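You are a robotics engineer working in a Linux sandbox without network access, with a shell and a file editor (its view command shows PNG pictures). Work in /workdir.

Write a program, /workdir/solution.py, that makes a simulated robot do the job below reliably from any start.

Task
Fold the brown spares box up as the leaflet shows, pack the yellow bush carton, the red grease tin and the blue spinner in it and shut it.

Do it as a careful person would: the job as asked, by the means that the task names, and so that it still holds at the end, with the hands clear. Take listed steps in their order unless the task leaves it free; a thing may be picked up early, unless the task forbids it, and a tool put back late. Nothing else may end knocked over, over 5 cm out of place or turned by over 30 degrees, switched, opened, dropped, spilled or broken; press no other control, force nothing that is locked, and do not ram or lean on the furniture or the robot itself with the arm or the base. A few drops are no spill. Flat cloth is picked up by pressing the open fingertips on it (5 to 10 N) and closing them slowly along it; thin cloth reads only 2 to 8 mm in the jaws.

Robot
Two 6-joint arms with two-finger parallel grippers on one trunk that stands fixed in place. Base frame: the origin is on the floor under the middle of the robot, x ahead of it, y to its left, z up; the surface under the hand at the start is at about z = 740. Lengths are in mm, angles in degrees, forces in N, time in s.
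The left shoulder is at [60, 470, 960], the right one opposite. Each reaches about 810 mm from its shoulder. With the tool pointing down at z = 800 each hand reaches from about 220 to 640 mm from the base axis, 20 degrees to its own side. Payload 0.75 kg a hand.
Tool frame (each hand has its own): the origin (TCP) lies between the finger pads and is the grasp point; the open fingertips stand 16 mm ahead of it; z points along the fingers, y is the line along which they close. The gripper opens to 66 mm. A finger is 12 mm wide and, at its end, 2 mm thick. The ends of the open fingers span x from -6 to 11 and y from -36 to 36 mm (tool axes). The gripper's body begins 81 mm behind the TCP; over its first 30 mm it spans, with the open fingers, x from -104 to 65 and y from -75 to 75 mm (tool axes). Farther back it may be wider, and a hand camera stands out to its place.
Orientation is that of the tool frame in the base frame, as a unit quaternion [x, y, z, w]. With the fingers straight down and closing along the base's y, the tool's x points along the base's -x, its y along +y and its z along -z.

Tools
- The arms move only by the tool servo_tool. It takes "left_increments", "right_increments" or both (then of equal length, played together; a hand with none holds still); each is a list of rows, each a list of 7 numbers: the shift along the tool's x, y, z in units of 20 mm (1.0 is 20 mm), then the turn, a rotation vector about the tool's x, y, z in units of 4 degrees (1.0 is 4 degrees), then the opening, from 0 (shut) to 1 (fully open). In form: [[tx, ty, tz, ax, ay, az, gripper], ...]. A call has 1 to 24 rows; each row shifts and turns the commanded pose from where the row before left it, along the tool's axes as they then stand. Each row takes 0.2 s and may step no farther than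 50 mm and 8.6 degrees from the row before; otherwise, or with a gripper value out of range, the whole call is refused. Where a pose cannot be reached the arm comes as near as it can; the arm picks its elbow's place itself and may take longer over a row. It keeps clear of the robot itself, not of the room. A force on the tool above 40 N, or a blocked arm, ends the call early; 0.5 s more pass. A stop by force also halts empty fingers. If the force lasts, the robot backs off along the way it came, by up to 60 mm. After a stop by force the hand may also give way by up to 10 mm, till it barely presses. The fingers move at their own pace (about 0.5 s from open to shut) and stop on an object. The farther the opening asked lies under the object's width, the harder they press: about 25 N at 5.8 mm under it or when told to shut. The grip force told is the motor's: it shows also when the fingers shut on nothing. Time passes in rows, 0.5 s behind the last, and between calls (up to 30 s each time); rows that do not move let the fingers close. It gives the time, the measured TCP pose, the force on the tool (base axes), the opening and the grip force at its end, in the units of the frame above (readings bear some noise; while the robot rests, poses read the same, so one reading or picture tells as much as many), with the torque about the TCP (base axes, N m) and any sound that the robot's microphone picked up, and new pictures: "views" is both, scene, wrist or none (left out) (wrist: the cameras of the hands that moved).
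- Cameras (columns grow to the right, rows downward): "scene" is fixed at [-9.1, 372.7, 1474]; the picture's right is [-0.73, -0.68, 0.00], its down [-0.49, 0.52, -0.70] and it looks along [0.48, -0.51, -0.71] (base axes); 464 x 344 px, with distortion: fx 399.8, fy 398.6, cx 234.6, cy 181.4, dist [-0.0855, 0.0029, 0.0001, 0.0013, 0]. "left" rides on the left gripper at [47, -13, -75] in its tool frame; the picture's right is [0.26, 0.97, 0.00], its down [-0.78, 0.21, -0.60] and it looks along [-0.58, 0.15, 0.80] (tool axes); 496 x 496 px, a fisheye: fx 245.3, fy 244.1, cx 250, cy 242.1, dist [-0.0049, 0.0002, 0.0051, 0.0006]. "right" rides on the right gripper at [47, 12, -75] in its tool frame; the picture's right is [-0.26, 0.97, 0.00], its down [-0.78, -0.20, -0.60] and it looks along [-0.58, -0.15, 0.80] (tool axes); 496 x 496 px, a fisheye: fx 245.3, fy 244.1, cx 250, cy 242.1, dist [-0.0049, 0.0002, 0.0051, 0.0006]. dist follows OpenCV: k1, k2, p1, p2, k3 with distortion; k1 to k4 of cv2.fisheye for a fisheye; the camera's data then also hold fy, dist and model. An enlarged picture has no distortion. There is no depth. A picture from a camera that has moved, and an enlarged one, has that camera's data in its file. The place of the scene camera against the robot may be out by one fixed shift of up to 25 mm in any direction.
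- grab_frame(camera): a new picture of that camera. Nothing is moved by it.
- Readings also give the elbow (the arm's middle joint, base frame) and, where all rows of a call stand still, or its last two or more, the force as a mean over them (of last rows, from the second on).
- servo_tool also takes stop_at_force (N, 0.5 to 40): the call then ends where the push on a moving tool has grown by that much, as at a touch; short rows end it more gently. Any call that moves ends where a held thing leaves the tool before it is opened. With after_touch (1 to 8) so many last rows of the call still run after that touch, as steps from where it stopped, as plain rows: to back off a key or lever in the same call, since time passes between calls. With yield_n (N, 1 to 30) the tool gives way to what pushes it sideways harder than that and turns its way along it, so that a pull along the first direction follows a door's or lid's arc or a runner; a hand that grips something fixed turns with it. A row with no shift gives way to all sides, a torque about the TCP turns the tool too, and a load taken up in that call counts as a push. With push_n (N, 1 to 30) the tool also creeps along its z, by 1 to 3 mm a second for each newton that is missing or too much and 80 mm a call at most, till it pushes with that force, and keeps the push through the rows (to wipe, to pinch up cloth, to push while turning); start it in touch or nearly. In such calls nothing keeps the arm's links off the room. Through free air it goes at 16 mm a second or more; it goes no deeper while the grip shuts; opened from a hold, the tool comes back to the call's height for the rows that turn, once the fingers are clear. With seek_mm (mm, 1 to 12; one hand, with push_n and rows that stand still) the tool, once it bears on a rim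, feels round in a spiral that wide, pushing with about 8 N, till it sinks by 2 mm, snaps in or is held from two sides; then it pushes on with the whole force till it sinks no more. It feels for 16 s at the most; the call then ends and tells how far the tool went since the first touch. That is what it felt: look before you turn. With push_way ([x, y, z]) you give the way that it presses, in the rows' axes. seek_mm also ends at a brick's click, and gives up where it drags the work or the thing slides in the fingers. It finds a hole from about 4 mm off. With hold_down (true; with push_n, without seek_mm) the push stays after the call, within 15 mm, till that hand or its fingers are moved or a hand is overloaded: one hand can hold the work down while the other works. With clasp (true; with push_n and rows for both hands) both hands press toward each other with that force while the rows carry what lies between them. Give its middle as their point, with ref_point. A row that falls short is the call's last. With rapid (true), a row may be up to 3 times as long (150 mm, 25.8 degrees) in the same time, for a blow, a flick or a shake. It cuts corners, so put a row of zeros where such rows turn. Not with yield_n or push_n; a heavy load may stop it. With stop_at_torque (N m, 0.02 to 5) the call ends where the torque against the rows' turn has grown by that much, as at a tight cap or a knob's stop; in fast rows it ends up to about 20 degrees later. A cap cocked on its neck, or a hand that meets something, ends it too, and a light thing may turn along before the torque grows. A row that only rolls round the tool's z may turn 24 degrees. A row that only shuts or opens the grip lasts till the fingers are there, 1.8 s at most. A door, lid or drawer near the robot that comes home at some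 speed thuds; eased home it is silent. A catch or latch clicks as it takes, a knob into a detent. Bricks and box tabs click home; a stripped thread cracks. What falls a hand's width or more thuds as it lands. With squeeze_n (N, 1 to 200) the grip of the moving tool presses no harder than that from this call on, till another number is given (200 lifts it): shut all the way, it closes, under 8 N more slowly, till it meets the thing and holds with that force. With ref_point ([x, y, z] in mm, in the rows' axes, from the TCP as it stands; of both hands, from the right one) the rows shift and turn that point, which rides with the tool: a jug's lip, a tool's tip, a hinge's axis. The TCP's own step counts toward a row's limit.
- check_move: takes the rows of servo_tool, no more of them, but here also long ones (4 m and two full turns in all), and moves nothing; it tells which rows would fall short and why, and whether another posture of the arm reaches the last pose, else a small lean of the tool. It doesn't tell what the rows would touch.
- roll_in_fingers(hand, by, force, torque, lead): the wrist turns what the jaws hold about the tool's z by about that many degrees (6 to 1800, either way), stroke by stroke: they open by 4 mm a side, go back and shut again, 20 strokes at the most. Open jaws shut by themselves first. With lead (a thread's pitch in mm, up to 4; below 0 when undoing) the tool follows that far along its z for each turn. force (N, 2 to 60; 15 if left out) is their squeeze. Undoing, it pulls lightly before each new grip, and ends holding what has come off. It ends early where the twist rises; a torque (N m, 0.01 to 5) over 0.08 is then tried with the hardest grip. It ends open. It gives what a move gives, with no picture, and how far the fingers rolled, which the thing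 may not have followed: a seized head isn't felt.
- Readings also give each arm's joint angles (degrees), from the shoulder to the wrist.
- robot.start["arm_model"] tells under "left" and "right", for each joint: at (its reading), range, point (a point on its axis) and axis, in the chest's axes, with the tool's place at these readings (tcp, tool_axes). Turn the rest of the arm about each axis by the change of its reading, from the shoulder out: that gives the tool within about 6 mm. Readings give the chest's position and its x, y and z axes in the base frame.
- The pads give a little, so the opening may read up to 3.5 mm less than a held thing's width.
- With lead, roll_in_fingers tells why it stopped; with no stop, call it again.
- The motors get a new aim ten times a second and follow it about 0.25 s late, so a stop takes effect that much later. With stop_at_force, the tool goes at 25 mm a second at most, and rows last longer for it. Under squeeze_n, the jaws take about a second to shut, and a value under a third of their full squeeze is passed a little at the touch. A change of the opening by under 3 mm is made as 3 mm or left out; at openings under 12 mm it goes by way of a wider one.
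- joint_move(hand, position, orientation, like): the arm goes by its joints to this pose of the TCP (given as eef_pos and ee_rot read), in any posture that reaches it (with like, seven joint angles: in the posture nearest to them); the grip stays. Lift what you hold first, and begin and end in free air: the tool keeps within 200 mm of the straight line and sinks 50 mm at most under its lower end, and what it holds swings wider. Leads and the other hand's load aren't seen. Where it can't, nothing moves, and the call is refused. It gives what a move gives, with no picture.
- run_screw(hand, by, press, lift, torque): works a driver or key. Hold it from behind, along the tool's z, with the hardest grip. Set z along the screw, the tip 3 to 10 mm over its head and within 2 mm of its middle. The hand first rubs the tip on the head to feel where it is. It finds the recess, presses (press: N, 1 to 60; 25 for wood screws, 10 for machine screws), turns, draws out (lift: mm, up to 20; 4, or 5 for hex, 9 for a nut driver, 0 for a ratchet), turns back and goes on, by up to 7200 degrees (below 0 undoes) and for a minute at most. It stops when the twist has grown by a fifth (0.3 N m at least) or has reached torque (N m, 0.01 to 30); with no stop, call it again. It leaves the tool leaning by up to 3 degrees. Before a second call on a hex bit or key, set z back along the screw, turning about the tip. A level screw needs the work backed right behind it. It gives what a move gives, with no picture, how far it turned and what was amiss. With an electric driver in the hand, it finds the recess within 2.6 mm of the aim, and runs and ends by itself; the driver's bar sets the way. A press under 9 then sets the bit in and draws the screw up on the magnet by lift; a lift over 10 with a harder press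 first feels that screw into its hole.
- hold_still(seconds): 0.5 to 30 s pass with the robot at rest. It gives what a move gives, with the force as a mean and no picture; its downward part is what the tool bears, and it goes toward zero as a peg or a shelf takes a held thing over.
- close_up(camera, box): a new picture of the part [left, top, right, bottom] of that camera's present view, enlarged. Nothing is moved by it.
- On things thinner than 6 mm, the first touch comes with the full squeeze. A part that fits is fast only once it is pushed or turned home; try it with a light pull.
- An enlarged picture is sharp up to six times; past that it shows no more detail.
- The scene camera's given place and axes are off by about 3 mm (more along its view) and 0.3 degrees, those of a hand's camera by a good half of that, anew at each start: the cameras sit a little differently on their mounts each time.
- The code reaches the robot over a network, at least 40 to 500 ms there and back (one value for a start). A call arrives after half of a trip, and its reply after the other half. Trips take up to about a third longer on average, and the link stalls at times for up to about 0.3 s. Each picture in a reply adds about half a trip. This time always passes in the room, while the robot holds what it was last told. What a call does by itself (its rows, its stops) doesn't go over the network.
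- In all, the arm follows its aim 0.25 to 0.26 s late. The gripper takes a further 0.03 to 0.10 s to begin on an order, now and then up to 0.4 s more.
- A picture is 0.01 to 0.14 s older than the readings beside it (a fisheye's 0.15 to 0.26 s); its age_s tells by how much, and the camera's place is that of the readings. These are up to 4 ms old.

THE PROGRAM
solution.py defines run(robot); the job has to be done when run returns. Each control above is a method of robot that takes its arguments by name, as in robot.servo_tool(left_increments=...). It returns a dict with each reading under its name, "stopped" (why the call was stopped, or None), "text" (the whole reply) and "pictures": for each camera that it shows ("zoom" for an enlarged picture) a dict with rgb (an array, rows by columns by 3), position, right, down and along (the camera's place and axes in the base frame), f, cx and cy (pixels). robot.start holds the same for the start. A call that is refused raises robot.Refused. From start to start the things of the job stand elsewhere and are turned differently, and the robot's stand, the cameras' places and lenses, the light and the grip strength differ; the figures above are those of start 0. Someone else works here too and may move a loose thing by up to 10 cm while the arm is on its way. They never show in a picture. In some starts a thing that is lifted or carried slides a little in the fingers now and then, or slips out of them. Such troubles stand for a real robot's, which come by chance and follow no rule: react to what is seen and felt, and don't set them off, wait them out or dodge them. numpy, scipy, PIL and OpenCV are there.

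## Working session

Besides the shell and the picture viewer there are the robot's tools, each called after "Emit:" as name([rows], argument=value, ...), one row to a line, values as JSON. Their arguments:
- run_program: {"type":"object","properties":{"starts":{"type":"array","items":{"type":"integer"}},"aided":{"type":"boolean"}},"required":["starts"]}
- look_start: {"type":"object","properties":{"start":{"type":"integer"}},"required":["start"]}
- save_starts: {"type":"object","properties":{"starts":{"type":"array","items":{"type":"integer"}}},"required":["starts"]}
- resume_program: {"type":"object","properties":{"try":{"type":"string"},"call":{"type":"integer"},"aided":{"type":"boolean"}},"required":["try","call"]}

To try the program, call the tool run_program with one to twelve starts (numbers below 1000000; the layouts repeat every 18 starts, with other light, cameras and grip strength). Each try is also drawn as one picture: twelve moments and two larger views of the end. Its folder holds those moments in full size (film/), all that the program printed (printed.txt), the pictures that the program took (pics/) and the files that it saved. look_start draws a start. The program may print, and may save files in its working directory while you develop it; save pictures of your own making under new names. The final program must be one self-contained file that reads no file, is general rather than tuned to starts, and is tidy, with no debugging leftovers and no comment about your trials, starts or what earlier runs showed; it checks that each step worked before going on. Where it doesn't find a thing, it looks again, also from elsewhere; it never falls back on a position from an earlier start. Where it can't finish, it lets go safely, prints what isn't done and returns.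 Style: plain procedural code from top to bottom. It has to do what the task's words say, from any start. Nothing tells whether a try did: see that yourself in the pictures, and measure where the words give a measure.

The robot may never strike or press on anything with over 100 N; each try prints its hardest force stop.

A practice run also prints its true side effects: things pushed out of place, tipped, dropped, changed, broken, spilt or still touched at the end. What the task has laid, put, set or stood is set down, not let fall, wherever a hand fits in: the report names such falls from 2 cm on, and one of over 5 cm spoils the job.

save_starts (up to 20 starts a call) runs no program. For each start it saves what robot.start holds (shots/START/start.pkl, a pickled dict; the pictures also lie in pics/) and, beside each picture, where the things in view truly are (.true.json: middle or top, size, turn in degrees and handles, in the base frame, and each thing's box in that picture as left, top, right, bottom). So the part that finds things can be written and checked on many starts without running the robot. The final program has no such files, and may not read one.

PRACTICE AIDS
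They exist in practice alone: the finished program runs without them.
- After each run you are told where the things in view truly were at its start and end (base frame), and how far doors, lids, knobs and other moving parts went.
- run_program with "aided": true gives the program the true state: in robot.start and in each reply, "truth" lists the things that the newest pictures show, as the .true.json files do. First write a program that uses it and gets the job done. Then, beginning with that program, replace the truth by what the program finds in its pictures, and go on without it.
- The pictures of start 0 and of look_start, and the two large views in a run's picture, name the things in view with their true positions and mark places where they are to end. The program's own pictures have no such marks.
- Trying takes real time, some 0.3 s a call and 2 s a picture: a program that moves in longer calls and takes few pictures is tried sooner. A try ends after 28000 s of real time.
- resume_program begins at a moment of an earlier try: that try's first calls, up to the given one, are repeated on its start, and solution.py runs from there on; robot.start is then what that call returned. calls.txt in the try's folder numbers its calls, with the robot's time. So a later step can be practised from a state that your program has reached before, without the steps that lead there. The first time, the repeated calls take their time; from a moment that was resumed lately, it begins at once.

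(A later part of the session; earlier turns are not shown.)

View /workdir/m0.png

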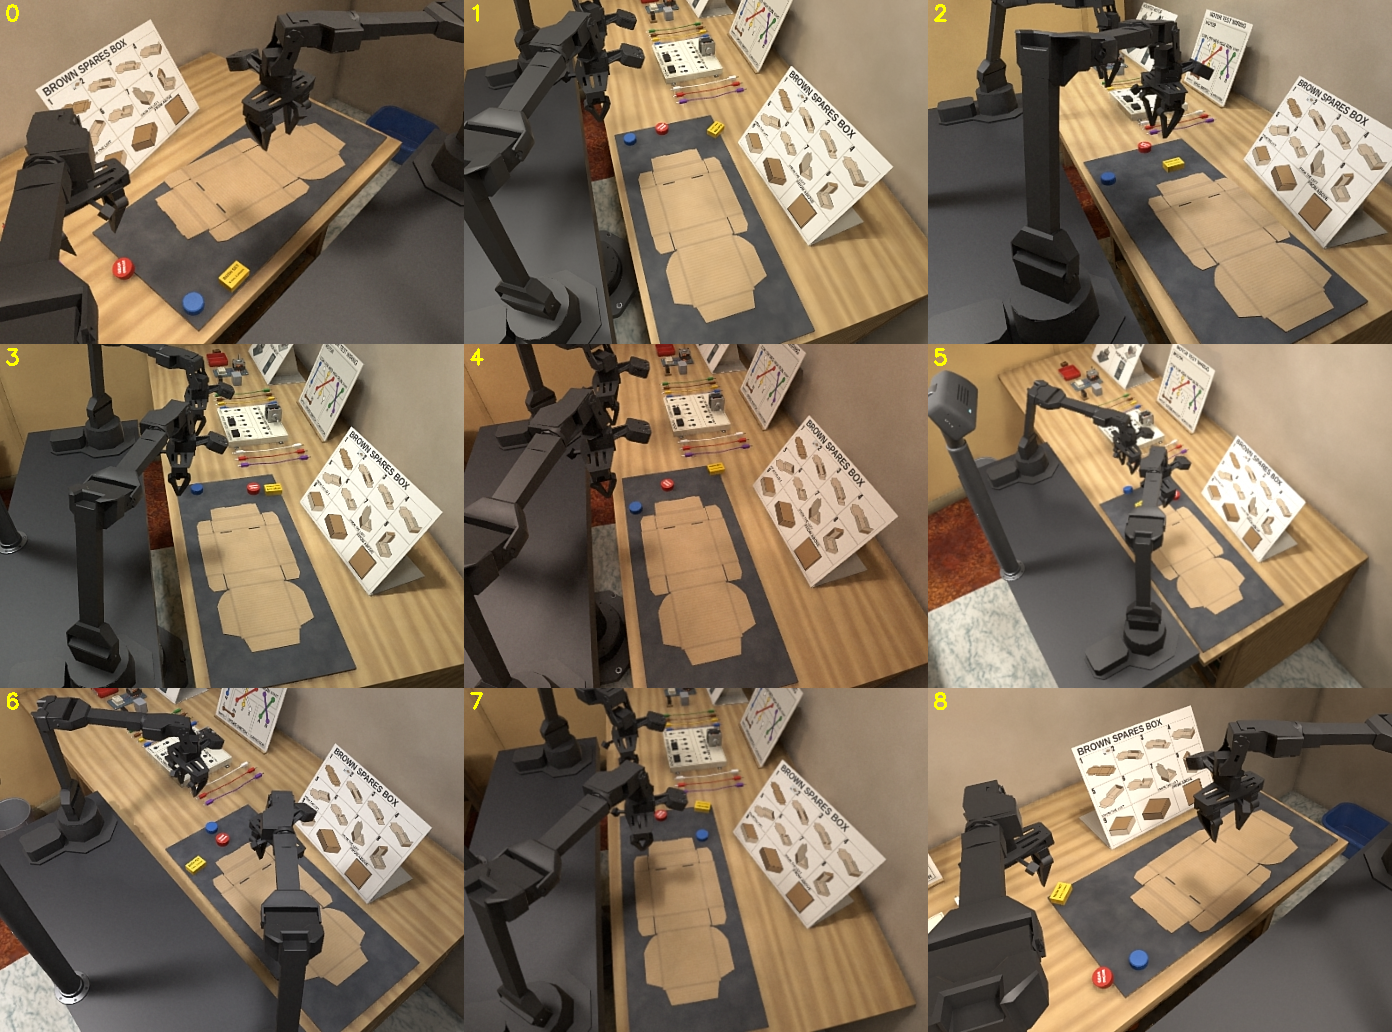

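View /workdir/m1.png

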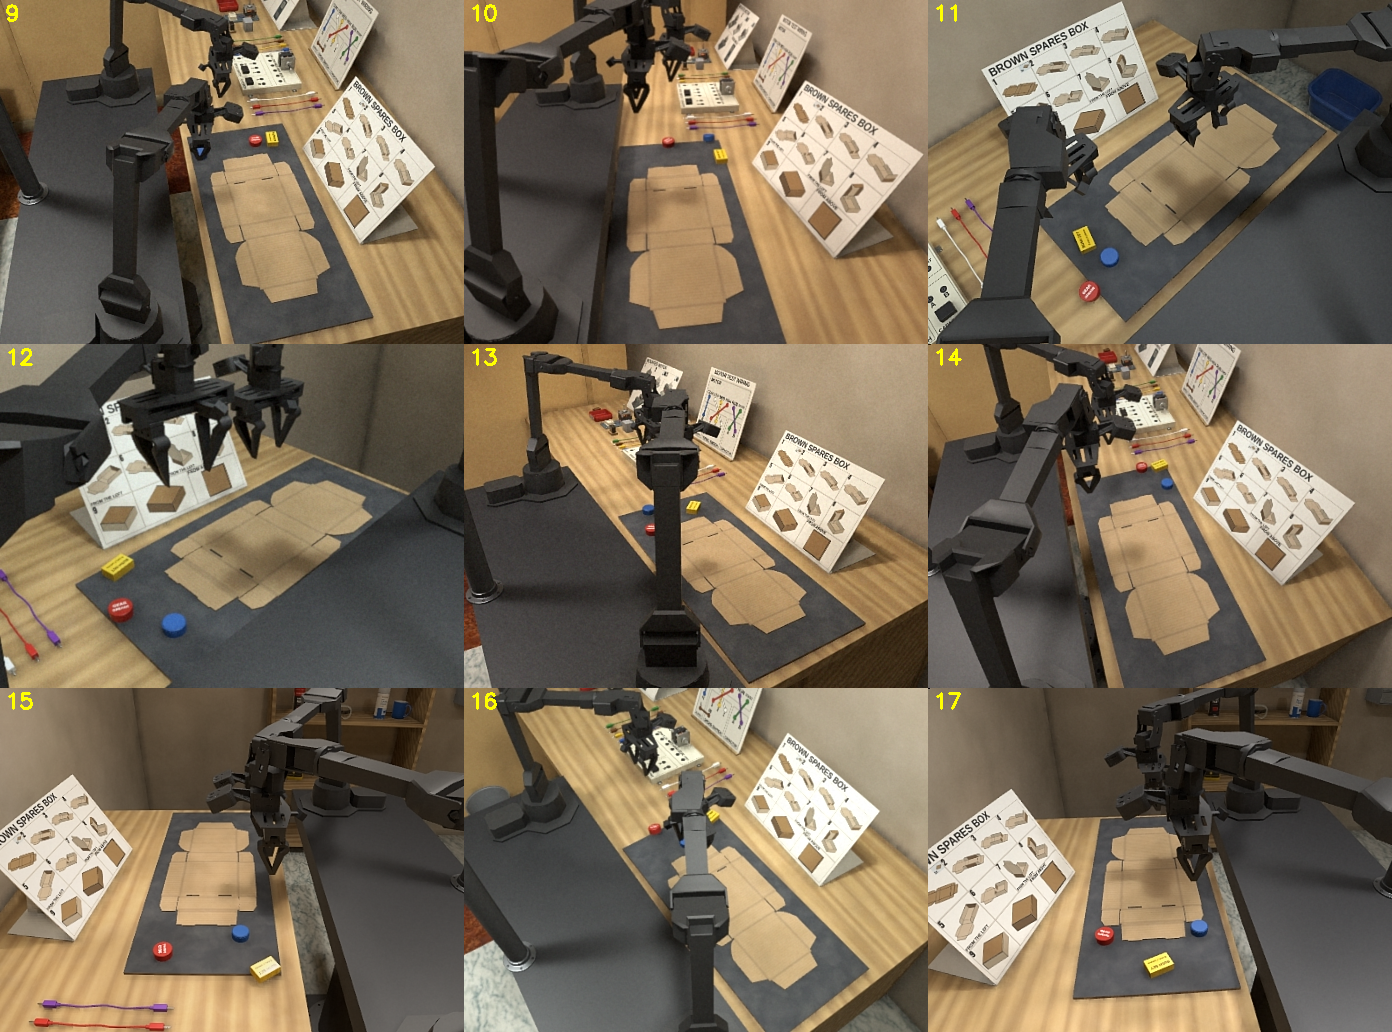

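```bash
cd /workdir; cat > solution.py <<'E'
import numpy as np, os, sys
from PIL import Image
def run(robot):
    print(os.getcwd(), os.listdir('.'), sys.version)
    print([a for a in dir(robot) if not a.startswith('_')])
    print(robot.start.get('truth'))
    r=robot.close_up(camera='scene', box=[135,10,300,170])
    print(r['text']); print({k:(v if k!='rgb' else v.shape) for k,v in r['pictures']['zoom'].items()})
    for b in ([140,45,200,105],[180,35,240,95],[220,25,280,85],[150,80,220,150],[200,70,290,140]):
        r=robot.close_up(camera='scene', box=b)
    r=robot.close_up(camera='scene', box=[190,100,390,250])
    r=robot.close_up(camera='right', box=[50,100,400,300])
    print(r['text']); print({k:(v if k!='rgb' else v.shape) for k,v in r['pictures']['zoom'].items()})
E
```

```text
(no output)
```

Emit:
run_program(starts=[8], aided=true)

```text
start 8: the program ran to its end; ended at 3 s after 8 calls; force stops 0; side effects: none; picture: runs/002_start8/film.png
truly, at the start (base frame, mm): brown spares box middle [432.0, -125.0, 749.0], turned -177.0 degrees; yellow bush carton middle [617.0, 204.0, 758.0], turned -54.0 degrees; brown spares box inside top [432.0, -126.0, 751.0], turned -177.0 degrees; red grease tin middle [352.0, 255.0, 755.0], turned -31.0 degrees; blue spinner middle [336.0, 170.0, 758.0], turned -18.0 degrees; brown spares box right side middle [325.0, -131.0, 749.0], turned to -0.0 degrees (shut 90.0, open 0.0); brown spares box right front ear middle [319.0, -18.0, 749.0], turned to -0.0 degrees (shut 90.0, open 0.0); purple plug middle [543.0, 341.0, 746.0], turned 90.0 degrees; brown spares box front wall middle [426.0, -12.0, 749.0], turned to -0.0 degrees (shut 90.0, open 0.0); red plug middle [543.0, 383.0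, 746.0], turned 90.0 degrees; brown spares box wall top middle [424.0, 16.0, 749.0], turned to 0.0 degrees (shut 90.0, open 0.0); white plug middle [543.0, 425.0, 746.0], turned 90.0 degrees; brown spares box inner wall middle [423.0, 45.0, 749.0], turned to 0.0 degrees (shut 90.0, open 0.0); black work board middle [455.0, -150.0, 744.0], turned -91.0 degrees; brown spares box right back ear middle [332.0, -242.0, 749.0], turned to 0.0 degrees (shut 90.0, open 0.0); brown spares box back wall middle [439.0, -237.0, 749.0], turned to -0.0 degrees (shut 90.0, open 0.0)
truly, at the end (base frame, mm): brown spares box middle [432.0, -125.0, 749.0], turned -177.0 degrees; yellow bush carton middle [617.0, 204.0, 758.0], turned -54.0 degrees; brown spares box inside top [432.0, -126.0, 751.0], turned -177.0 degrees; red grease tin middle [352.0, 255.0, 755.0], turned -31.0 degrees; blue spinner middle [336.0, 170.0, 758.0], turned -18.0 degrees; brown spares box right side middle [325.0, -131.0, 749.0], turned to -0.0 degrees (shut 90.0, open 0.0); brown spares box right front ear middle [319.0, -18.0, 749.0], turned to -0.0 degrees (shut 90.0, open 0.0); purple plug middle [543.0, 341.0, 746.0], turned 90.0 degrees; brown spares box front wall middle [426.0, -12.0, 749.0], turned to -0.0 degrees (shut 90.0, open 0.0); red plug middle [543.0, 383.0, 746.0], turned 90.0 degrees; brown spares box wall top middle [424.0, 16.0, 749.0], turned to 0.0 degrees (shut 90.0, open 0.0); white plug middle [543.0, 425.0, 746.0], turned 90.0 degrees; brown spares box inner wall middle [423.0, 45.0, 749.0], turned to 0.0 degrees (shut 90.0, open 0.0); black work board middle [455.0, -150.0, 744.0], turned -91.0 degrees; brown spares box right back ear middle [332.0, -242.0, 749.0], turned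 to 0.0 degrees (shut 90.0, open 0.0); brown spares box back wall middle [439.0, -237.0, 749.0], turned to -0.0 degrees (shut 90.0, open 0.0)
truly, parts that move: brown spares box right side turns from 90 (shut) to 0 (open) degrees: -0 at the start, -0 to -0 on the way, -0 at the end; brown spares box right front ear turns from 90 (shut) to 0 (open) degrees: -0 at the start, -0 to -0 on the way, -0 at the end; brown spares box front wall turns from 90 (shut) to 0 (open) degrees: -0 at the start, -0 to -0 on the way, -0 at the end; brown spares box wall top turns from 90 (shut) to 0 (open) degrees: 0 at the start, 0 to 0 on the way, 0 at the end; brown spares box inner wall turns from 90 (shut) to 0 (open) degrees: 0 at the start, 0 to 0 on the way, 0 at the end; brown spares box right back ear turns from 90 (shut) to 0 (open) degrees: 0 at the start, 0 to 0 on the way, 0 at the end; brown spares box back wall turns from 90 (shut) to 0 (open) degrees: -0 at the start, -0 to -0 on the way, -0 at the end
0, 0.0], 'pivot': [351.0, -129.0, 749.0], 'now': -0.0, 'shut_open': [90.0, 0.0]}, {'name': 'brown spares box right front ear', 'centre': [319.0, -18.0, 749.0], 'handles': [[322.0, 5.0, 749.0]], 'moves': 'turns', 'axis': [1.0, 0.06, 0.0], 'pivot': [320.0, -48.0, 749.0], 'now': -0.0, 'shut_open': [90.0, 0.0]}, {'name': 'purple plug', 'centre': [543.0, 341.0, 746.0], 'size': [12.0, 12.0, 50.0], 'yaw': 90.0, 'tilt': 90, 'foot_top_z': [740.0, 752.0]}, {'name': 'brown spares box front wall', 'centre': [426.0, -12.0, 749.0], 'moves': 'turns', 'axis': [1.0, 0.06, 0.0], 'pivot': [427.0, -38.0, 749.0], 'now': -0.0, 'shut_open': [90.0, 0.0]}, {'name': 'red plug', 'centre': [543.0, 383.0, 746.0], 'size': [12.0, 12.0, 50.0], 'yaw': 90.0, 'tilt': 90, 'foot_top_z': [740.0, 752.0]}, {'name':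 'brown spares box wall top', 'centre': [424.0, 16.0, 749.0], 'moves': 'turns', 'axis': [1.0, 0.06, 0.0], 'pivot': [424.0, 13.0, 749.0], 'now': 0.0, 'shut_open': [90.0, 0.0]}, {'name': 'white plug', 'centre': [543.0, 425.0, 746.0], 'size': [12.0, 12.0, 50.0], 'yaw': 90.0, 'tilt': 90, 'foot_top_z': [740.0, 752.0]}, {'name': 'brown spares box inner wall', 'centre': [423.0, 45.0, 749.0], 'handles': [[422.0, 62.0, 749.0]], 'moves': 'turns', 'axis': [1.0, 0.06, 0.0], 'pivot': [424.0, 20.0, 749.0], 'now': 0.0, 'shut_open': [90.0, 0.0]}, {'name': 'black work board', 'centre': [455.0, -150.0, 744.0], 'size': [780.0, 350.0, 8.0], 'yaw': -91.0, 'tilt': 0, 'foot_top_z': [740.0, 748.0]}, {'name': 'brown spares box right back ear', 'centre': [332.0, -242.0, 749.0], 'handles': [[337.0, -264.0, 749.0]], 'moves': 'turns', 'axis': [-1.0, -0.06, 0.0], 'pivot': [329.0, -214.0, 749.0], 'now': 0.0, 'shut_open': [90.0, 0.0]}, {'name': 'brown spares box back wall', 'centre': [439.0, -237.0, 749.0], 'moves': 'turns', 'axis': [-1.0, -0.06, 0.0], 'pivot': [437.0, -211.0, 749.0], 'now': -0.0, 'shut_open': [90.0, 0.0]}]
2.11 times; it has an f, cx and cy of its own
{'position': array([ -47.7,  418. , 1514.6]), 'right': array([-0.649 , -0.7608,  0.    ]), 'down': array([-0.5565,  0.4747, -0.6819]), 'along': array([ 0.5188, -0.4425, -0.7314]), 'f': 816.8, 'cx': 269.5, 'cy': 372.1, 'age_s': 0.117, 'rgb': (348, 464, 3)}
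0.97 times; it has an f, cx and cy of its own
{'position': array([ 296.1,  -63.9, 1075.5]), 'right': array([ 0.2496,  0.9683, -0.0133]), 'down': array([ 0.7819, -0.1934,  0.5927]), 'along': array([ 0.5712, -0.1583, -0.8053]), 'f': 237.7, 'cx': 301.6, 'cy': 317.8, 'age_s': 0.251, 'rgb': (496, 496, 3)}
```

```bash
cd /workdir; ls -R runs/002_start8; cut -c1-400 runs/002_start8/printed.txt; cat runs/002_start8/calls.txt
```

```text
runs/002_start8:
calls.txt
film
film.png
pics
printed.txt
solution.py

runs/002_start8/film:
00_0s.png
01_0s.png
02_0s.png
03_0s.png
04_0s.png
05_0s.png
06_3s.png
07_3s.png
08_3s.png
09_3s.png
10_3s.png
11_3s.png

runs/002_start8/pics:
000_left.json
000_left.png
000_right.json
000_right.png
000_scene.json
000_scene.png
001_zoom.json
001_zoom.png
002_zoom.json
002_zoom.png
003_zoom.json
003_zoom.png
004_zoom.json
004_zoom.png
005_zoom.json
005_zoom.png
006_zoom.json
006_zoom.png
007_zoom.json
007_zoom.png
008_zoom.json
008_zoom.png
/workdir/runs/002_start8 ['.link', 'solution.py', 'printed.txt', 'pics'] 3.13.15 (main, Aug  5 2026, 12:25:43) [GCC 15.3.0]
['Refused', 'start']
[{'name': 'brown spares box', 'centre': [432.0, -125.0, 749.0], 'size': [163.0, 173.0, 3.0], 'yaw': -177.0, 'tilt': 0, 'foot_top_z': [748.0, 751.0]}, {'name': 'yellow bush carton', 'centre': [617.0, 204.0, 758.0], 'size': [56.0, 36.0, 20.0], 'yaw': -54.0, 'tilt': 0, 'foot_top_z': [748.0, 768.0]}, {'name': 'brown spares box inside', 'top': [432.0, -126.0, 751.0], 'size': [136.0, 136.0], 'yaw': -177
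2.11 times; it has an f, cx and cy of its own
{'position': array([ -47.7,  418. , 1514.6]), 'right': array([-0.649 , -0.7608,  0.    ]), 'down': array([-0.5565,  0.4747, -0.6819]), 'along': array([ 0.5188, -0.4425, -0.7314]), 'f': 816.8, 'cx': 269.5, 'cy': 372.1, 'age_s': 0.117, 'rgb': (348, 464, 3)}
0.97 times; it has an f, cx and cy of its own
{'position': array([ 296.1,  -63.9, 1075.5]), 'right': array([ 0.2496,  0.9683, -0.0133]), 'down': array([ 0.7819, -0.1934,  0.5927]), 'along': array([ 0.5712, -0.1583, -0.8053]), 'f': 237.7, 'cx': 301.6, 'cy': 317.8, 'age_s': 0.251, 'rgb': (496, 496, 3)}
1 0.1 s close_up
2 0.5 s close_up
3 0.8 s close_up
4 1.2 s close_up
5 1.6 s close_up
6 1.9 s close_up
7 2.3 s close_up
8 2.7 s close_up
```

```bash
cd /workdir; cat > tile.py <<'E'
import sys, numpy as np
from PIL import Image, ImageDraw
def tile(files,out,cols=3,scale=1.0):
    ims=[Image.open(f).convert('RGB') for f in files]
    if scale!=1: ims=[i.resize((int(i.width*scale),int(i.height*scale)),Image.LANCZOS) for i in ims]
    w=max(i.width for i in ims); h=max(i.height for i in ims)
    rows=(len(ims)+cols-1)//cols
    o=Image.new('RGB',(w*min(cols,len(ims)),h*rows))
    for k,i in enumerate(ims):
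        ImageDraw.Draw(i).text((3,3),files[k].split('/')[-1][:-4],fill=(255,255,0))
        o.paste(i,((k%cols)*w,(k//cols)*h))
    o.save(out)
if __name__=='__main__':
    tile(sys.argv[3:],'/workdir/v.png',int(sys.argv[1]),float(sys.argv[2]))
E
python3 tile.py 3 1 runs/002_start8/pics/00[1-8]_zoom.png
```

```text
(no output)
```

View /workdir/v.png

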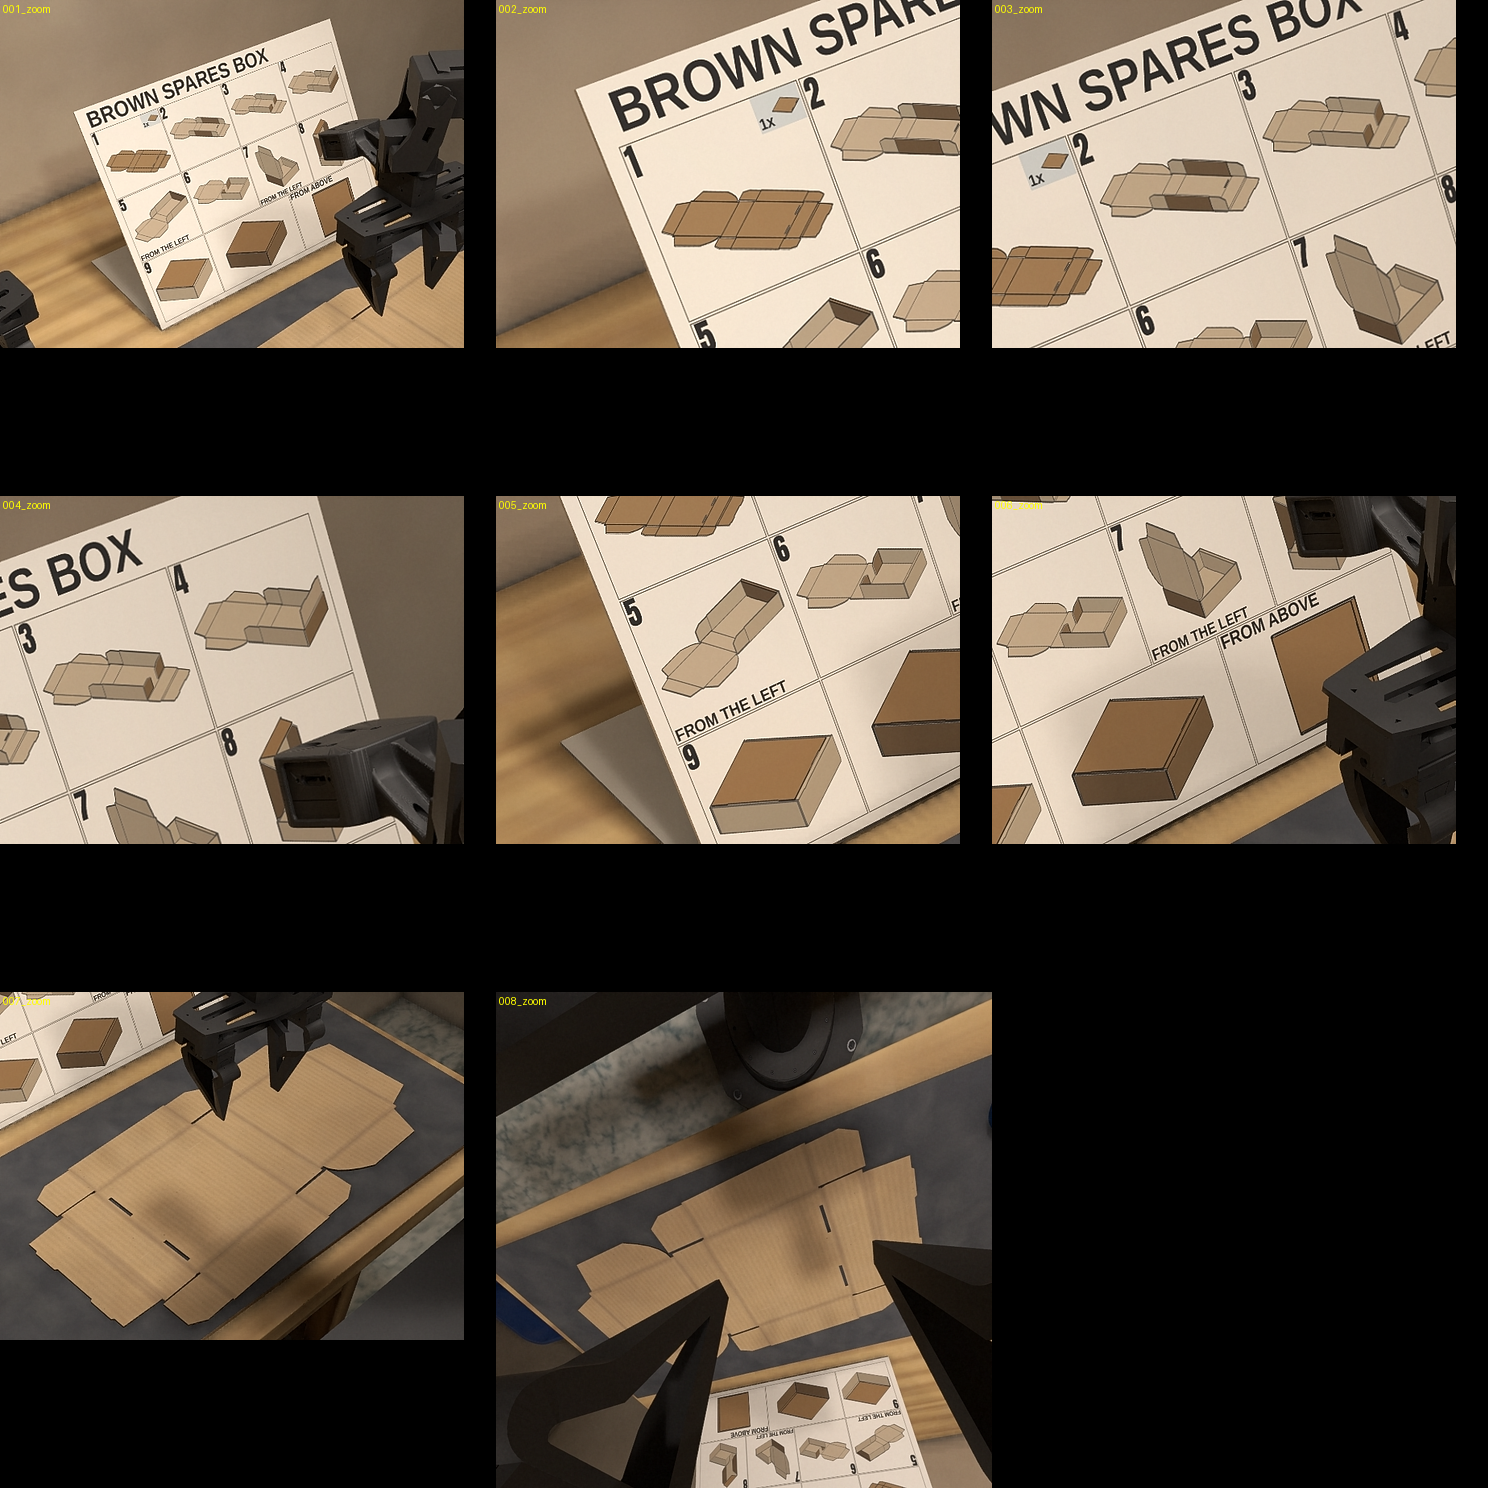

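```bash
cd /workdir; python3 -c "
import sys,pkgutil
print([m.name for m in pkgutil.iter_modules() if 'site-packages' in getattr(m.module_finder,'path','')])"; which gcc g++ cc; cat > dev.py <<'E'
import numpy as np, cv2, pickle, json
from scipy.spatial.transform import Rotation as Rot
np.set_printoptions(precision=1, suppress=True, linewidth=160)
def project(pic,P):
    P=np.asarray(P,float); d=P-pic['position']
    x=d@np.asarray(pic['right']); y=d@np.asarray(pic['down']); z=d@np.asarray(pic['along'])
    m=pic.get('model'); f=pic['f']; fy=pic.get('fy',f)
    if m=='fisheye':
        r=np.hypot(x,y)+1e-9; t=np.arctan2(r,z); k=pic['dist']
        td=t*(1+k[0]*t**2+k[1]*t**4+k[2]*t**6+k[3]*t**8); a=x/r*td; b=y/r*td
    else:
        a=x/z; b=y/z
        if m=='radial':
            k=pic['dist']; r2=a*a+b*b; s=1+k[0]*r2+k[1]*r2**2+k[4]*r2**3
            a,b=a*s+2*k[2]*a*b+k[3]*(r2+2*a*a), b*s+k[2]*(r2+2*b*b)+2*k[3]*a*b
    return np.stack([f*a+pic['cx'],fy*b+pic['cy']],-1)
def loadpic(path):
    from PIL import Image
    p=json.load(open(path+'.json')); p={k:(np.array(v) if isinstance(v,list) else v) for k,v in p.items()}
    p['rgb']=np.array(Image.open(path+'.png').convert('RGB')); return p
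E
cat > solution.py <<'E'
import sys; sys.path.insert(0,'/workdir')
from dev import *
def show(r,h):
    print('t',r['time'],r['stopped'],np.array(r[h+'_eef_pos']),Rot.from_quat(r[h+'_ee_rot']).as_euler('xyz',degrees=True),np.array(r[h+'_ft_force']),r[h+'_finger_gap'])
def run(robot):
    s=robot.start; sc=s['pictures']['scene']
    c=np.array([t for t in s['truth'] if t['name']=='brown spares box'][0]['centre'])
    for v in (130,0,-130,-270):
        for u in (-70,70):
            p=project(sc,c+[u,v,0]); robot.close_up(camera='scene',box=[int(p[0]-40),int(p[1]-30),int(p[0]+40),int(p[1]+30)])
    for h in ('right',):
        p=project(sc,np.array(s[h+'_eef_pos'])+[0,0,40]); robot.close_up(camera='scene',box=[int(p[0]-60),max(0,int(p[1]-45)),int(p[0]+60),int(p[1]+45)])
    show(s,'right')
    for k in range(3):
        r=robot.servo_tool(right_increments=[[0,0,0,0,0,0,1]]); show(r,'right')
    print(r['text'])
    for k in range(3):
        r=robot.servo_tool(right_increments=[[0,0,1,0,0,0,1]]); show(r,'right')
        r=robot.servo_tool(right_increments=[[0,0,0,0,0,0,1]]); show(r,'right')
    for k in range(6):
        r=robot.servo_tool(right_increments=[[0,0,-.1,0,0,0,1]]); show(r,'right')
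    for k in range(6):
        r=robot.servo_tool(right_increments=[[0,.1,0,0,0,0,1]]); show(r,'right')
    for k in range(6):
        r=robot.servo_tool(right_increments=[[0,-.1,0,0,0,0,1]]); show(r,'right')
    for k in range(6):
        r=robot.servo_tool(right_increments=[[-.1,0,0,0,0,0,1]]); show(r,'right')
    print(robot.check_move(right_increments=[[0,0,5,0,0,0,1],[-30,0,0,0,0,0,1]])['text'])
E
```

```text
['OpenGL', 'PIL', 'absl', 'etils', 'fsspec', 'glfw', 'importlib_resources', 'mujoco', 'numpy', 'scipy', 'typing_extensions', 'zipp']which: no gcc in (/usr/local/sbin:/usr/local/bin:/usr/sbin:/usr/bin:/sbin:/bin)
which: no g++ in (/usr/local/sbin:/usr/local/bin:/usr/sbin:/usr/bin:/sbin:/bin)
which: no cc in (/usr/local/sbin:/usr/local/bin:/usr/sbin:/usr/bin:/sbin:/bin)
```

Emit:
run_program(starts=[1], aided=true)

```text
start 1: the program ran to its end; ended at 39 s after 43 calls; force stops 0; side effects: none; picture: runs/003_start1/film.png
truly, at the start (base frame, mm): brown spares box middle [444.0, -206.0, 749.0], turned 180.0 degrees; yellow bush carton middle [610.0, 48.0, 758.0], turned -142.0 degrees; brown spares box inside top [444.0, -208.0, 751.0], turned 180.0 degrees; red grease tin middle [434.0, 106.0, 758.0], turned -144.0 degrees; blue spinner middle [320.0, 90.0, 758.0], turned -81.0 degrees; brown spares box right front ear middle [338.0, -93.0, 749.0], turned to -0.0 degrees (shut 90.0, open 0.0); brown spares box right side middle [337.0, -206.0, 749.0], turned to -0.0 degrees (shut 90.0, open 0.0); brown spares box front wall middle [445.0, -94.0, 749.0], turned to -0.0 degrees (shut 90.0, open 0.0); brown spares box inner wall middle [445.0, -37.0, 749.0], turned to 0.0 degrees (shut 90.0, open 0.0); brown spares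 box wall top middle [445.0, -65.0, 749.0], turned to -0.0 degrees (shut 90.0, open 0.0); brown spares box right back ear middle [337.0, -317.0, 749.0], turned to 0.0 degrees (shut 90.0, open 0.0); black work board middle [444.0, -253.0, 744.0], turned -90.0 degrees; brown spares box back wall middle [444.0, -318.0, 749.0], turned to -0.0 degrees (shut 90.0, open 0.0); brown spares box left front ear middle [552.0, -94.0, 749.0], turned to -0.0 degrees (shut 90.0, open 0.0); purple plug middle [543.0, 241.0, 746.0], turned 90.0 degrees; brown spares box left side middle [552.0, -207.0, 749.0], turned to -0.0 degrees (shut 90.0, open 0.0)
truly, at the end (base frame, mm): brown spares box middle [444.0, -206.0, 749.0], turned 180.0 degrees; yellow bush carton middle [610.0, 48.0, 758.0], turned -142.0 degrees; brown spares box inside top [444.0, -208.0, 751.0], turned 180.0 degrees; red grease tin middle [434.0, 106.0, 758.0], turned -144.0 degrees; blue spinner middle [320.0, 90.0, 758.0], turned -81.0 degrees; brown spares box right front ear middle [338.0, -93.0, 749.0], turned to -0.0 degrees (shut 90.0, open 0.0); brown spares box right side middle [337.0, -206.0, 749.0], turned to -0.0 degrees (shut 90.0, open 0.0); brown spares box front wall middle [445.0, -94.0, 749.0], turned to -0.0 degrees (shut 90.0, open 0.0); brown spares box wall top middle [445.0, -65.0, 749.0], turned to -0.0 degrees (shut 90.0, open 0.0); brown spares box inner wall middle [445.0, -37.0, 749.0], turned to 0.0 degrees (shut 90.0, open 0.0); brown spares box right back ear middle [337.0, -317.0, 749.0], turned to 0.0 degrees (shut 90.0, open 0.0); black work board middle [444.0, -253.0, 744.0], turned -90.0 degrees; brown spares box back wall middle [444.0, -318.0, 749.0], turned to -0.0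 degrees (shut 90.0, open 0.0); brown spares box left front ear middle [552.0, -94.0, 749.0], turned to -0.0 degrees (shut 90.0, open 0.0); brown spares box left side middle [552.0, -207.0, 749.0], turned to -0.0 degrees (shut 90.0, open 0.0); brown spares box right lid wing middle [346.0, -428.0, 749.0], turned to 0.0 degrees (shut 90.0, open 0.0)
truly, parts that move: brown spares box right front ear turns from 90 (shut) to 0 (open) degrees: -0 at the start, -0 to -0 on the way, -0 at the end; brown spares box right side turns from 90 (shut) to 0 (open) degrees: -0 at the start, -0 to -0 on the way, -0 at the end; brown spares box front wall turns from 90 (shut) to 0 (open) degrees: -0 at the start, -0 to -0 on the way, -0 at the end; brown spares box inner wall turns from 90 (shut) to 0 (open) degrees: 0 at the start, 0 to 0 on the way, 0 at the end; brown spares box wall top turns from 90 (shut) to 0 (open) degrees: -0 at the start, -0 to -0 on the way, -0 at the end; brown spares box right back ear turns from 90 (shut) to 0 (open) degrees: 0 at the start, 0 to 0 on the way, 0 at the end; brown spares box back wall turns from 90 (shut) to 0 (open) degrees: -0 at the start, -0 to -0 on the way, -0 at the end; brown spares box left front ear turns from 90 (shut) to 0 (open) degrees: -0 at the start, -0 to -0 on the way, -0 at the end
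0.3 -179.7] [2.5 5.3 4.1] 66.0
t 9.4 None [ 267.2 -109.4 1048.4] [-179.4   -0.3 -179.7] [2.1 5.  4.9] 66.0
t 10.5 None [ 267.5 -109.7 1029.2] [-179.5   -0.3 -179.7] [1.3 4.1 5.3] 66.0
t 11.5 None [ 267.5 -109.8 1028.9] [-179.5   -0.3 -179.7] [2.4 3.5 4.8] 66.0
t 12.6 None [ 266.9 -111.3 1010. ] [-179.5   -0.3 -179.7] [2.6 4.  4.3] 66.0
t 13.7 None [ 267.  -111.3 1009.1] [-179.4   -0.3 -179.7] [2.6 3.5 5.3] 66.0
t 14.7 None [ 266.9 -111.4 1009. ] [-179.4   -0.3 -179.7] [-1.2 -1.5 -0.8] 66.0
t 15.7 None [ 266.4 -112.3 1008.9] [-179.2   -0.6 -179.7] [-0.5 -0.8 -1.5] 66.0
t 16.7 None [ 265.9 -113.  1008.9] [-178.9   -0.7 -179.7] [-0.8 -2.2 -2.5] 66.0
t 17.8 None [ 266.1 -112.7 1011.4] [-179.    -0.7 -179.7] [-2.9 -6.  -5.5] 66.0
t 18.8 None [ 265.7 -112.9 1011.8] [-178.9   -0.7 -179.7] [-2.6 -6.6 -5.3] 66.0
t 19.8 None [ 265.8 -112.6 1015. ] [-178.9   -0.7 -179.7] [-3.8 -6.  -5.3] 66.0
t 20.9 None [ 264.9 -111.3 1016.5] [-179.    -0.6 -179.7] [-3.5 -7.9 -5.7] 66.0
t 21.9 None [ 265.6 -109.6 1018.8] [-179.4   -0.5 -179.7] [ -5.7 -10.9  -5. ] 66.0
t 23.0 None [ 266.1 -107.7 1019.2] [-179.4   -0.5 -179.7] [ -6.1 -11.2  -5.9] 66.0
t 24.0 None [ 265.6 -105.6 1018.5] [-179.4   -0.5 -179.7] [ -6.9 -11.4  -4.6] 66.0
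t 25.0 None [ 265.3 -103.7 1019. ] [-179.4   -0.5 -179.7] [ -6.  -11.2  -5.3] 66.0
t 26.1 None [ 266.1 -101.5 1019.4] [-179.4   -0.3 -179.7] [ -5.5 -11.6  -4.7] 66.0
t 27.1 None [ 266.2 -101.4 1019.5] [-179.4   -0.3 -179.7] [-3.  -6.3 -4.2] 66.0
t 28.1 None [ 266.2 -101.4 1019.5] [-179.4   -0.3 -179.7] [3.1 5.  3. ] 66.0
t 29.1 None [ 265.6 -102.8 1017.3] [-179.1   -0.5 -179.7] [ 5.2 10.7  4.2] 66.0
t 30.2 None [ 265.4 -105.3 1014.1] [-178.7   -0.8 -179.8] [ 8.4 13.5  2.5] 66.0
t 31.2 None [ 265.7 -107.5 1014.2] [-178.7   -0.8 -179.8] [ 7.7 14.2  3.1] 66.0
t 32.3 None [ 265.8 -109.9 1013.4] [-178.7   -0.8 -179.8] [ 7.9 14.4  2.8] 66.0
t 33.3 None [ 267.  -110.7 1013.7] [-178.7   -0.8 -179.8] [4.2 6.7 0.5] 66.0
t 34.4 None [ 269.  -111.8 1013.8] [-178.7   -0.8 -179.8] [ 1.3  3.7 -0.1] 66.0
t 35.4 None [ 271.2 -112.  1015.2] [-178.9   -0.6 -179.8] [-3.5 -5.8 -4.8] 66.0
t 36.5 None [ 272.5 -111.7 1016.9] [-179.1   -0.5 -179.7] [-5.2 -8.6 -5.8] 66.0
t 37.5 None [ 275.  -111.9 1018.6] [-179.3   -0.3 -179.7] [ -6.3 -10.6  -5.2] 66.0
t 38.5 None [ 276.3 -112.  1018.9] [-179.4   -0.3 -179.7] [ -7.8 -10.4  -5.9] 66.0
right hand would fall short: row 2 (row 2: the arm is stretched; short by 357.0 mm and 0.0 degrees; no clear posture reaches the last pose from here)
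```

```bash
cd /workdir; head -32 runs/003_start1/printed.txt | cut -c1-200; python3 -c "import mujoco; print(mujoco.__version__)"; cat > rect.py <<'E'
from dev import *
from PIL import Image
c=np.array([444.3,-206.5,751]); S=3
us=np.arange(-150,150,1/S); vs=np.arange(215,-365,-1/S)
U,V=np.meshgrid(us,vs)
P=np.stack([c[0]+U,c[1]+V,0*U+c[2]],-1)
acc=np.zeros(U.shape+(3,)); w=np.zeros(U.shape)
for k in range(1,9):
    p=loadpic(f'runs/003_start1/pics/{k:03d}_zoom')
    q=project(p,P).astype(np.float32); h,wd=p['rgb'].shape[:2]
    m=np.clip(np.minimum(np.minimum(q[...,0],wd-1-q[...,0]),np.minimum(q[...,1],h-1-q[...,1])),0,None)**2
    acc+=cv2.remap(p['rgb'],q[...,0],q[...,1],cv2.INTER_CUBIC)*m[...,None]; w+=m
im=(acc/np.maximum(w,1e-6)[...,None]).astype(np.uint8)
Image.fromarray(im).save('rect.png')
Image.fromarray(np.rot90(im)).save('v.png')
E
python3 rect.py
```

```text
t 0.0 None [ 266.6 -110.5 1066.3] [-179.2   -0.3 -179.7] [-0.8  0.3  0.3] 66.0
t 5.3 None [ 266.3 -110.5 1066.3] [-179.2   -0.5 -179.7] [-0.1 -1.5 -1.3] 66.0
t 6.3 None [ 266.3 -110.5 1066.3] [-179.2   -0.5 -179.7] [-0.4 -1.2 -0.9] 66.0
t 7.3 None [ 266.3 -110.5 1066.3] [-179.2   -0.5 -179.7] [-0.1 -1.6 -1.7] 66.0
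time: 7.3
left_eef_pos: [278.1, 77.2, 1056.7]
left_ee_rot: [0.002, 1.0, 0.006, -0.004]
left_ft_force: [3.6, -5.3, 3.6]
left_mean force: [2.86, -5.29, 3.15]
left_torque: [0.25, 0.16, -0.02]
left_finger_gap: 66.0
left_gripper_force: 0.1
left_joint angles: [60.9, 19.0, 0.0, 64.8, 0.1, 97.0, 60.7]
left_elbow: [135.1, 334.9, 1223.9]
right_eef_pos: [266.3, -110.5, 1066.3]
right_ee_rot: [-0.003, 1.0, -0.007, -0.004]
right_ft_force: [-0.1, -1.6, -1.7]
right_mean force: [-0.88, -0.88, -0.65]
right_torque: [0.11, -0.12, 0.03]
right_finger_gap: 66.0
right_gripper_force: 0.0
right_joint angles: [60.1, 11.6, 0.0, 73.8, 0.1, 95.6, 59.8]
right_elbow: [119.1, -367.0, 1242.2]
right joints allow a turn about the tool's z of: [110.0, -230.0]
chest position: [-0.2, 0.0, 960.1]
chest axes: [[1.0, 0.0, 0.0], [0.0, 1.0, 0.0], [0.0, 0.0, 1.0]]
t 8.4 None [ 267.2 -109.4 1049.1] [-179.4   -0.3 -179.7] [2.5 5.3 4.1] 66.0
t 9.4 None [ 267.2 -109.4 1048.4] [-179.4   -0.3 -179.7] [2.1 5.  4.9] 66.0
t 10.5 None [ 267.5 -109.7 1029.2] [-179.5   -0.3 -179.7] [1.3 4.1 5.3] 66.0
t 11.5 None [ 267.5 -109.8 1028.9] [-179.5   -0.3 -179.7] [2.4 3.5 4.8] 66.0
t 12.6 None [ 266.9 -111.3 1010. ] [-179.5   -0.3 -179.7] [2.6 4.  4.3] 66.0
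t 13.7 None [ 267.  -111.3 1009.1] [-179.4   -0.3 -179.7] [2.6 3.5 5.3] 66.0
3.10.0
```

View /workdir/v.png

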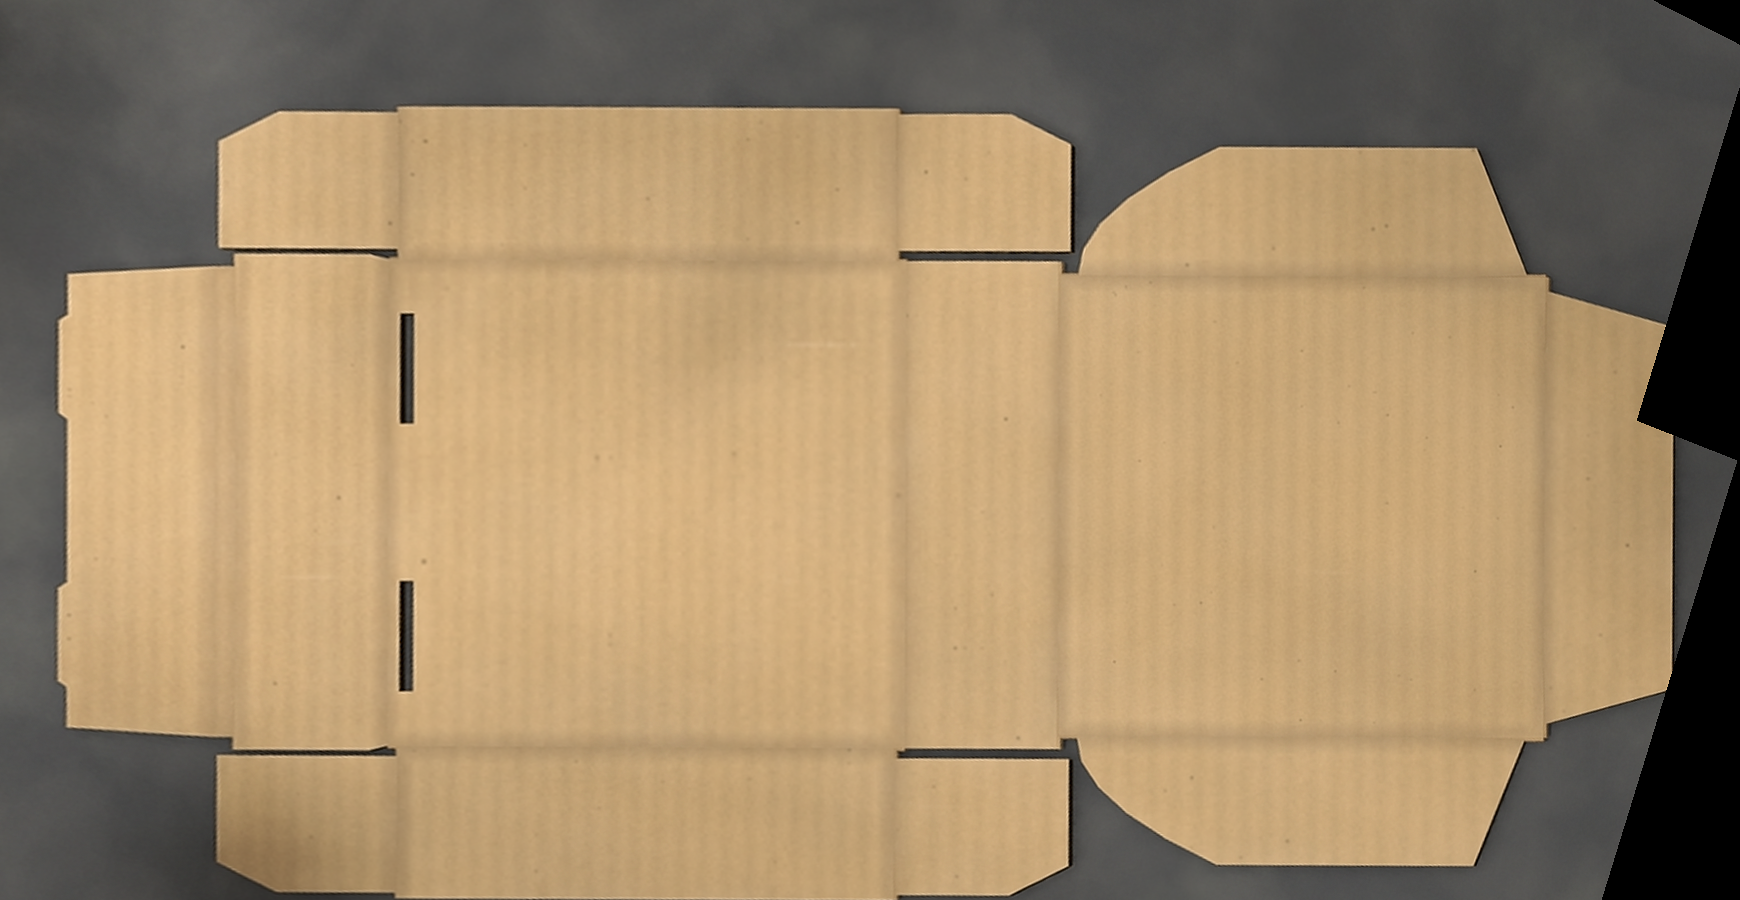

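```bash
cd /workdir; cat > kin.py <<'E'
# offline kinematics for reach planning
import numpy as np, pickle
from scipy.spatial.transform import Rotation as Rot
AM=pickle.load(open('/workdir/shots/0/start.pkl','rb'))['arm_model']
IDX=[0,1,3,4,5,6]
def fk(h,q,full=False):
    m=AM[h]; R=np.eye(3); t=np.zeros(3); pts=[]; axs=[]
    for i,a in zip(IDX,q):
        ax=np.array(m['axis'][i]); ax/=np.linalg.norm(ax); p=np.array(m['point'][i])
        pts.append(R@p+t+[0,0,960]); axs.append(R@ax)
        r=Rot.from_rotvec(ax*np.radians(a-m['at'][i])).as_matrix()
        t=R@(p-r@p)+t; R=R@r
    P=R@np.array(m['tcp'])+t+[0,0,960]; RR=R@np.array(m['tool_axes']).T
    return (P,RR,np.array(pts),np.array(axs)) if full else (P,RR)
def ik(h,p,R,q0=None):
    m=AM[h]; q=np.array([m['at'][i] for i in IDX]) if q0 is None else np.array(q0,float)
    lo,hi=np.array([m['range'][i] for i in IDX]).T
    for it in range(150):
        P,RR,pts,axs=fk(h,q,True)
        e=np.r_[p-P,200*Rot.from_matrix(R@RR.T).as_rotvec()]
        if np.linalg.norm(e)<.05: break
        J=np.vstack([np.cross(axs,P-pts).T,200*axs.T])
        dq=np.degrees(np.linalg.solve(J.T@J+25*np.eye(6),J.T@e)); dq*=min(1,12/np.abs(dq).max())
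        q=np.clip(q+dq,lo,hi)
    return q,np.linalg.norm(e)
if __name__=='__main__':
    np.set_printoptions(precision=1,suppress=True)
    for h in ('left','right'):
        P,R,pts,axs=fk(h,[0,0,90,0,0,0],True); print(h,P,R,pts,axs,sep='\n')
E
python3 kin.py; python3 tile.py 2 2 runs/003_start1/pics/009_zoom.png
```

```text
left
[ 619.3  470.  1260. ]
[[ 0. -0.  1.]
 [-0.  1.  0.]
 [-1. -0.  0.]]
[[  60.   470.   912. ]
 [  60.   470.   960. ]
 [ 119.6  470.  1260. ]
 [ 319.6  470.1 1260. ]
 [ 419.6  470.  1259.9]
 [ 524.3  470.  1259.9]]
[[ 0.  0. -1.]
 [-0.  1.  0.]
 [-0.  1.  0.]
 [-1. -0.  0.]
 [-0.  1. -0.]
 [-1. -0.  0.]]
right
[ 619.2 -470.1 1260.2]
[[ 0.  0.  1.]
 [ 0.  1. -0.]
 [-1.  0.  0.]]
[[  60.  -470.   912. ]
 [  60.  -470.   960. ]
 [ 119.5 -470.  1260.1]
 [ 319.5 -470.  1260. ]
 [ 419.5 -470.  1260. ]
 [ 524.2 -470.1 1260.1]]
[[ 0.  0.  1.]
 [ 0.  1.  0.]
 [ 0.  1.  0.]
 [ 1. -0.  0.]
 [ 0.  1.  0.]
 [ 1. -0.  0.]]
```

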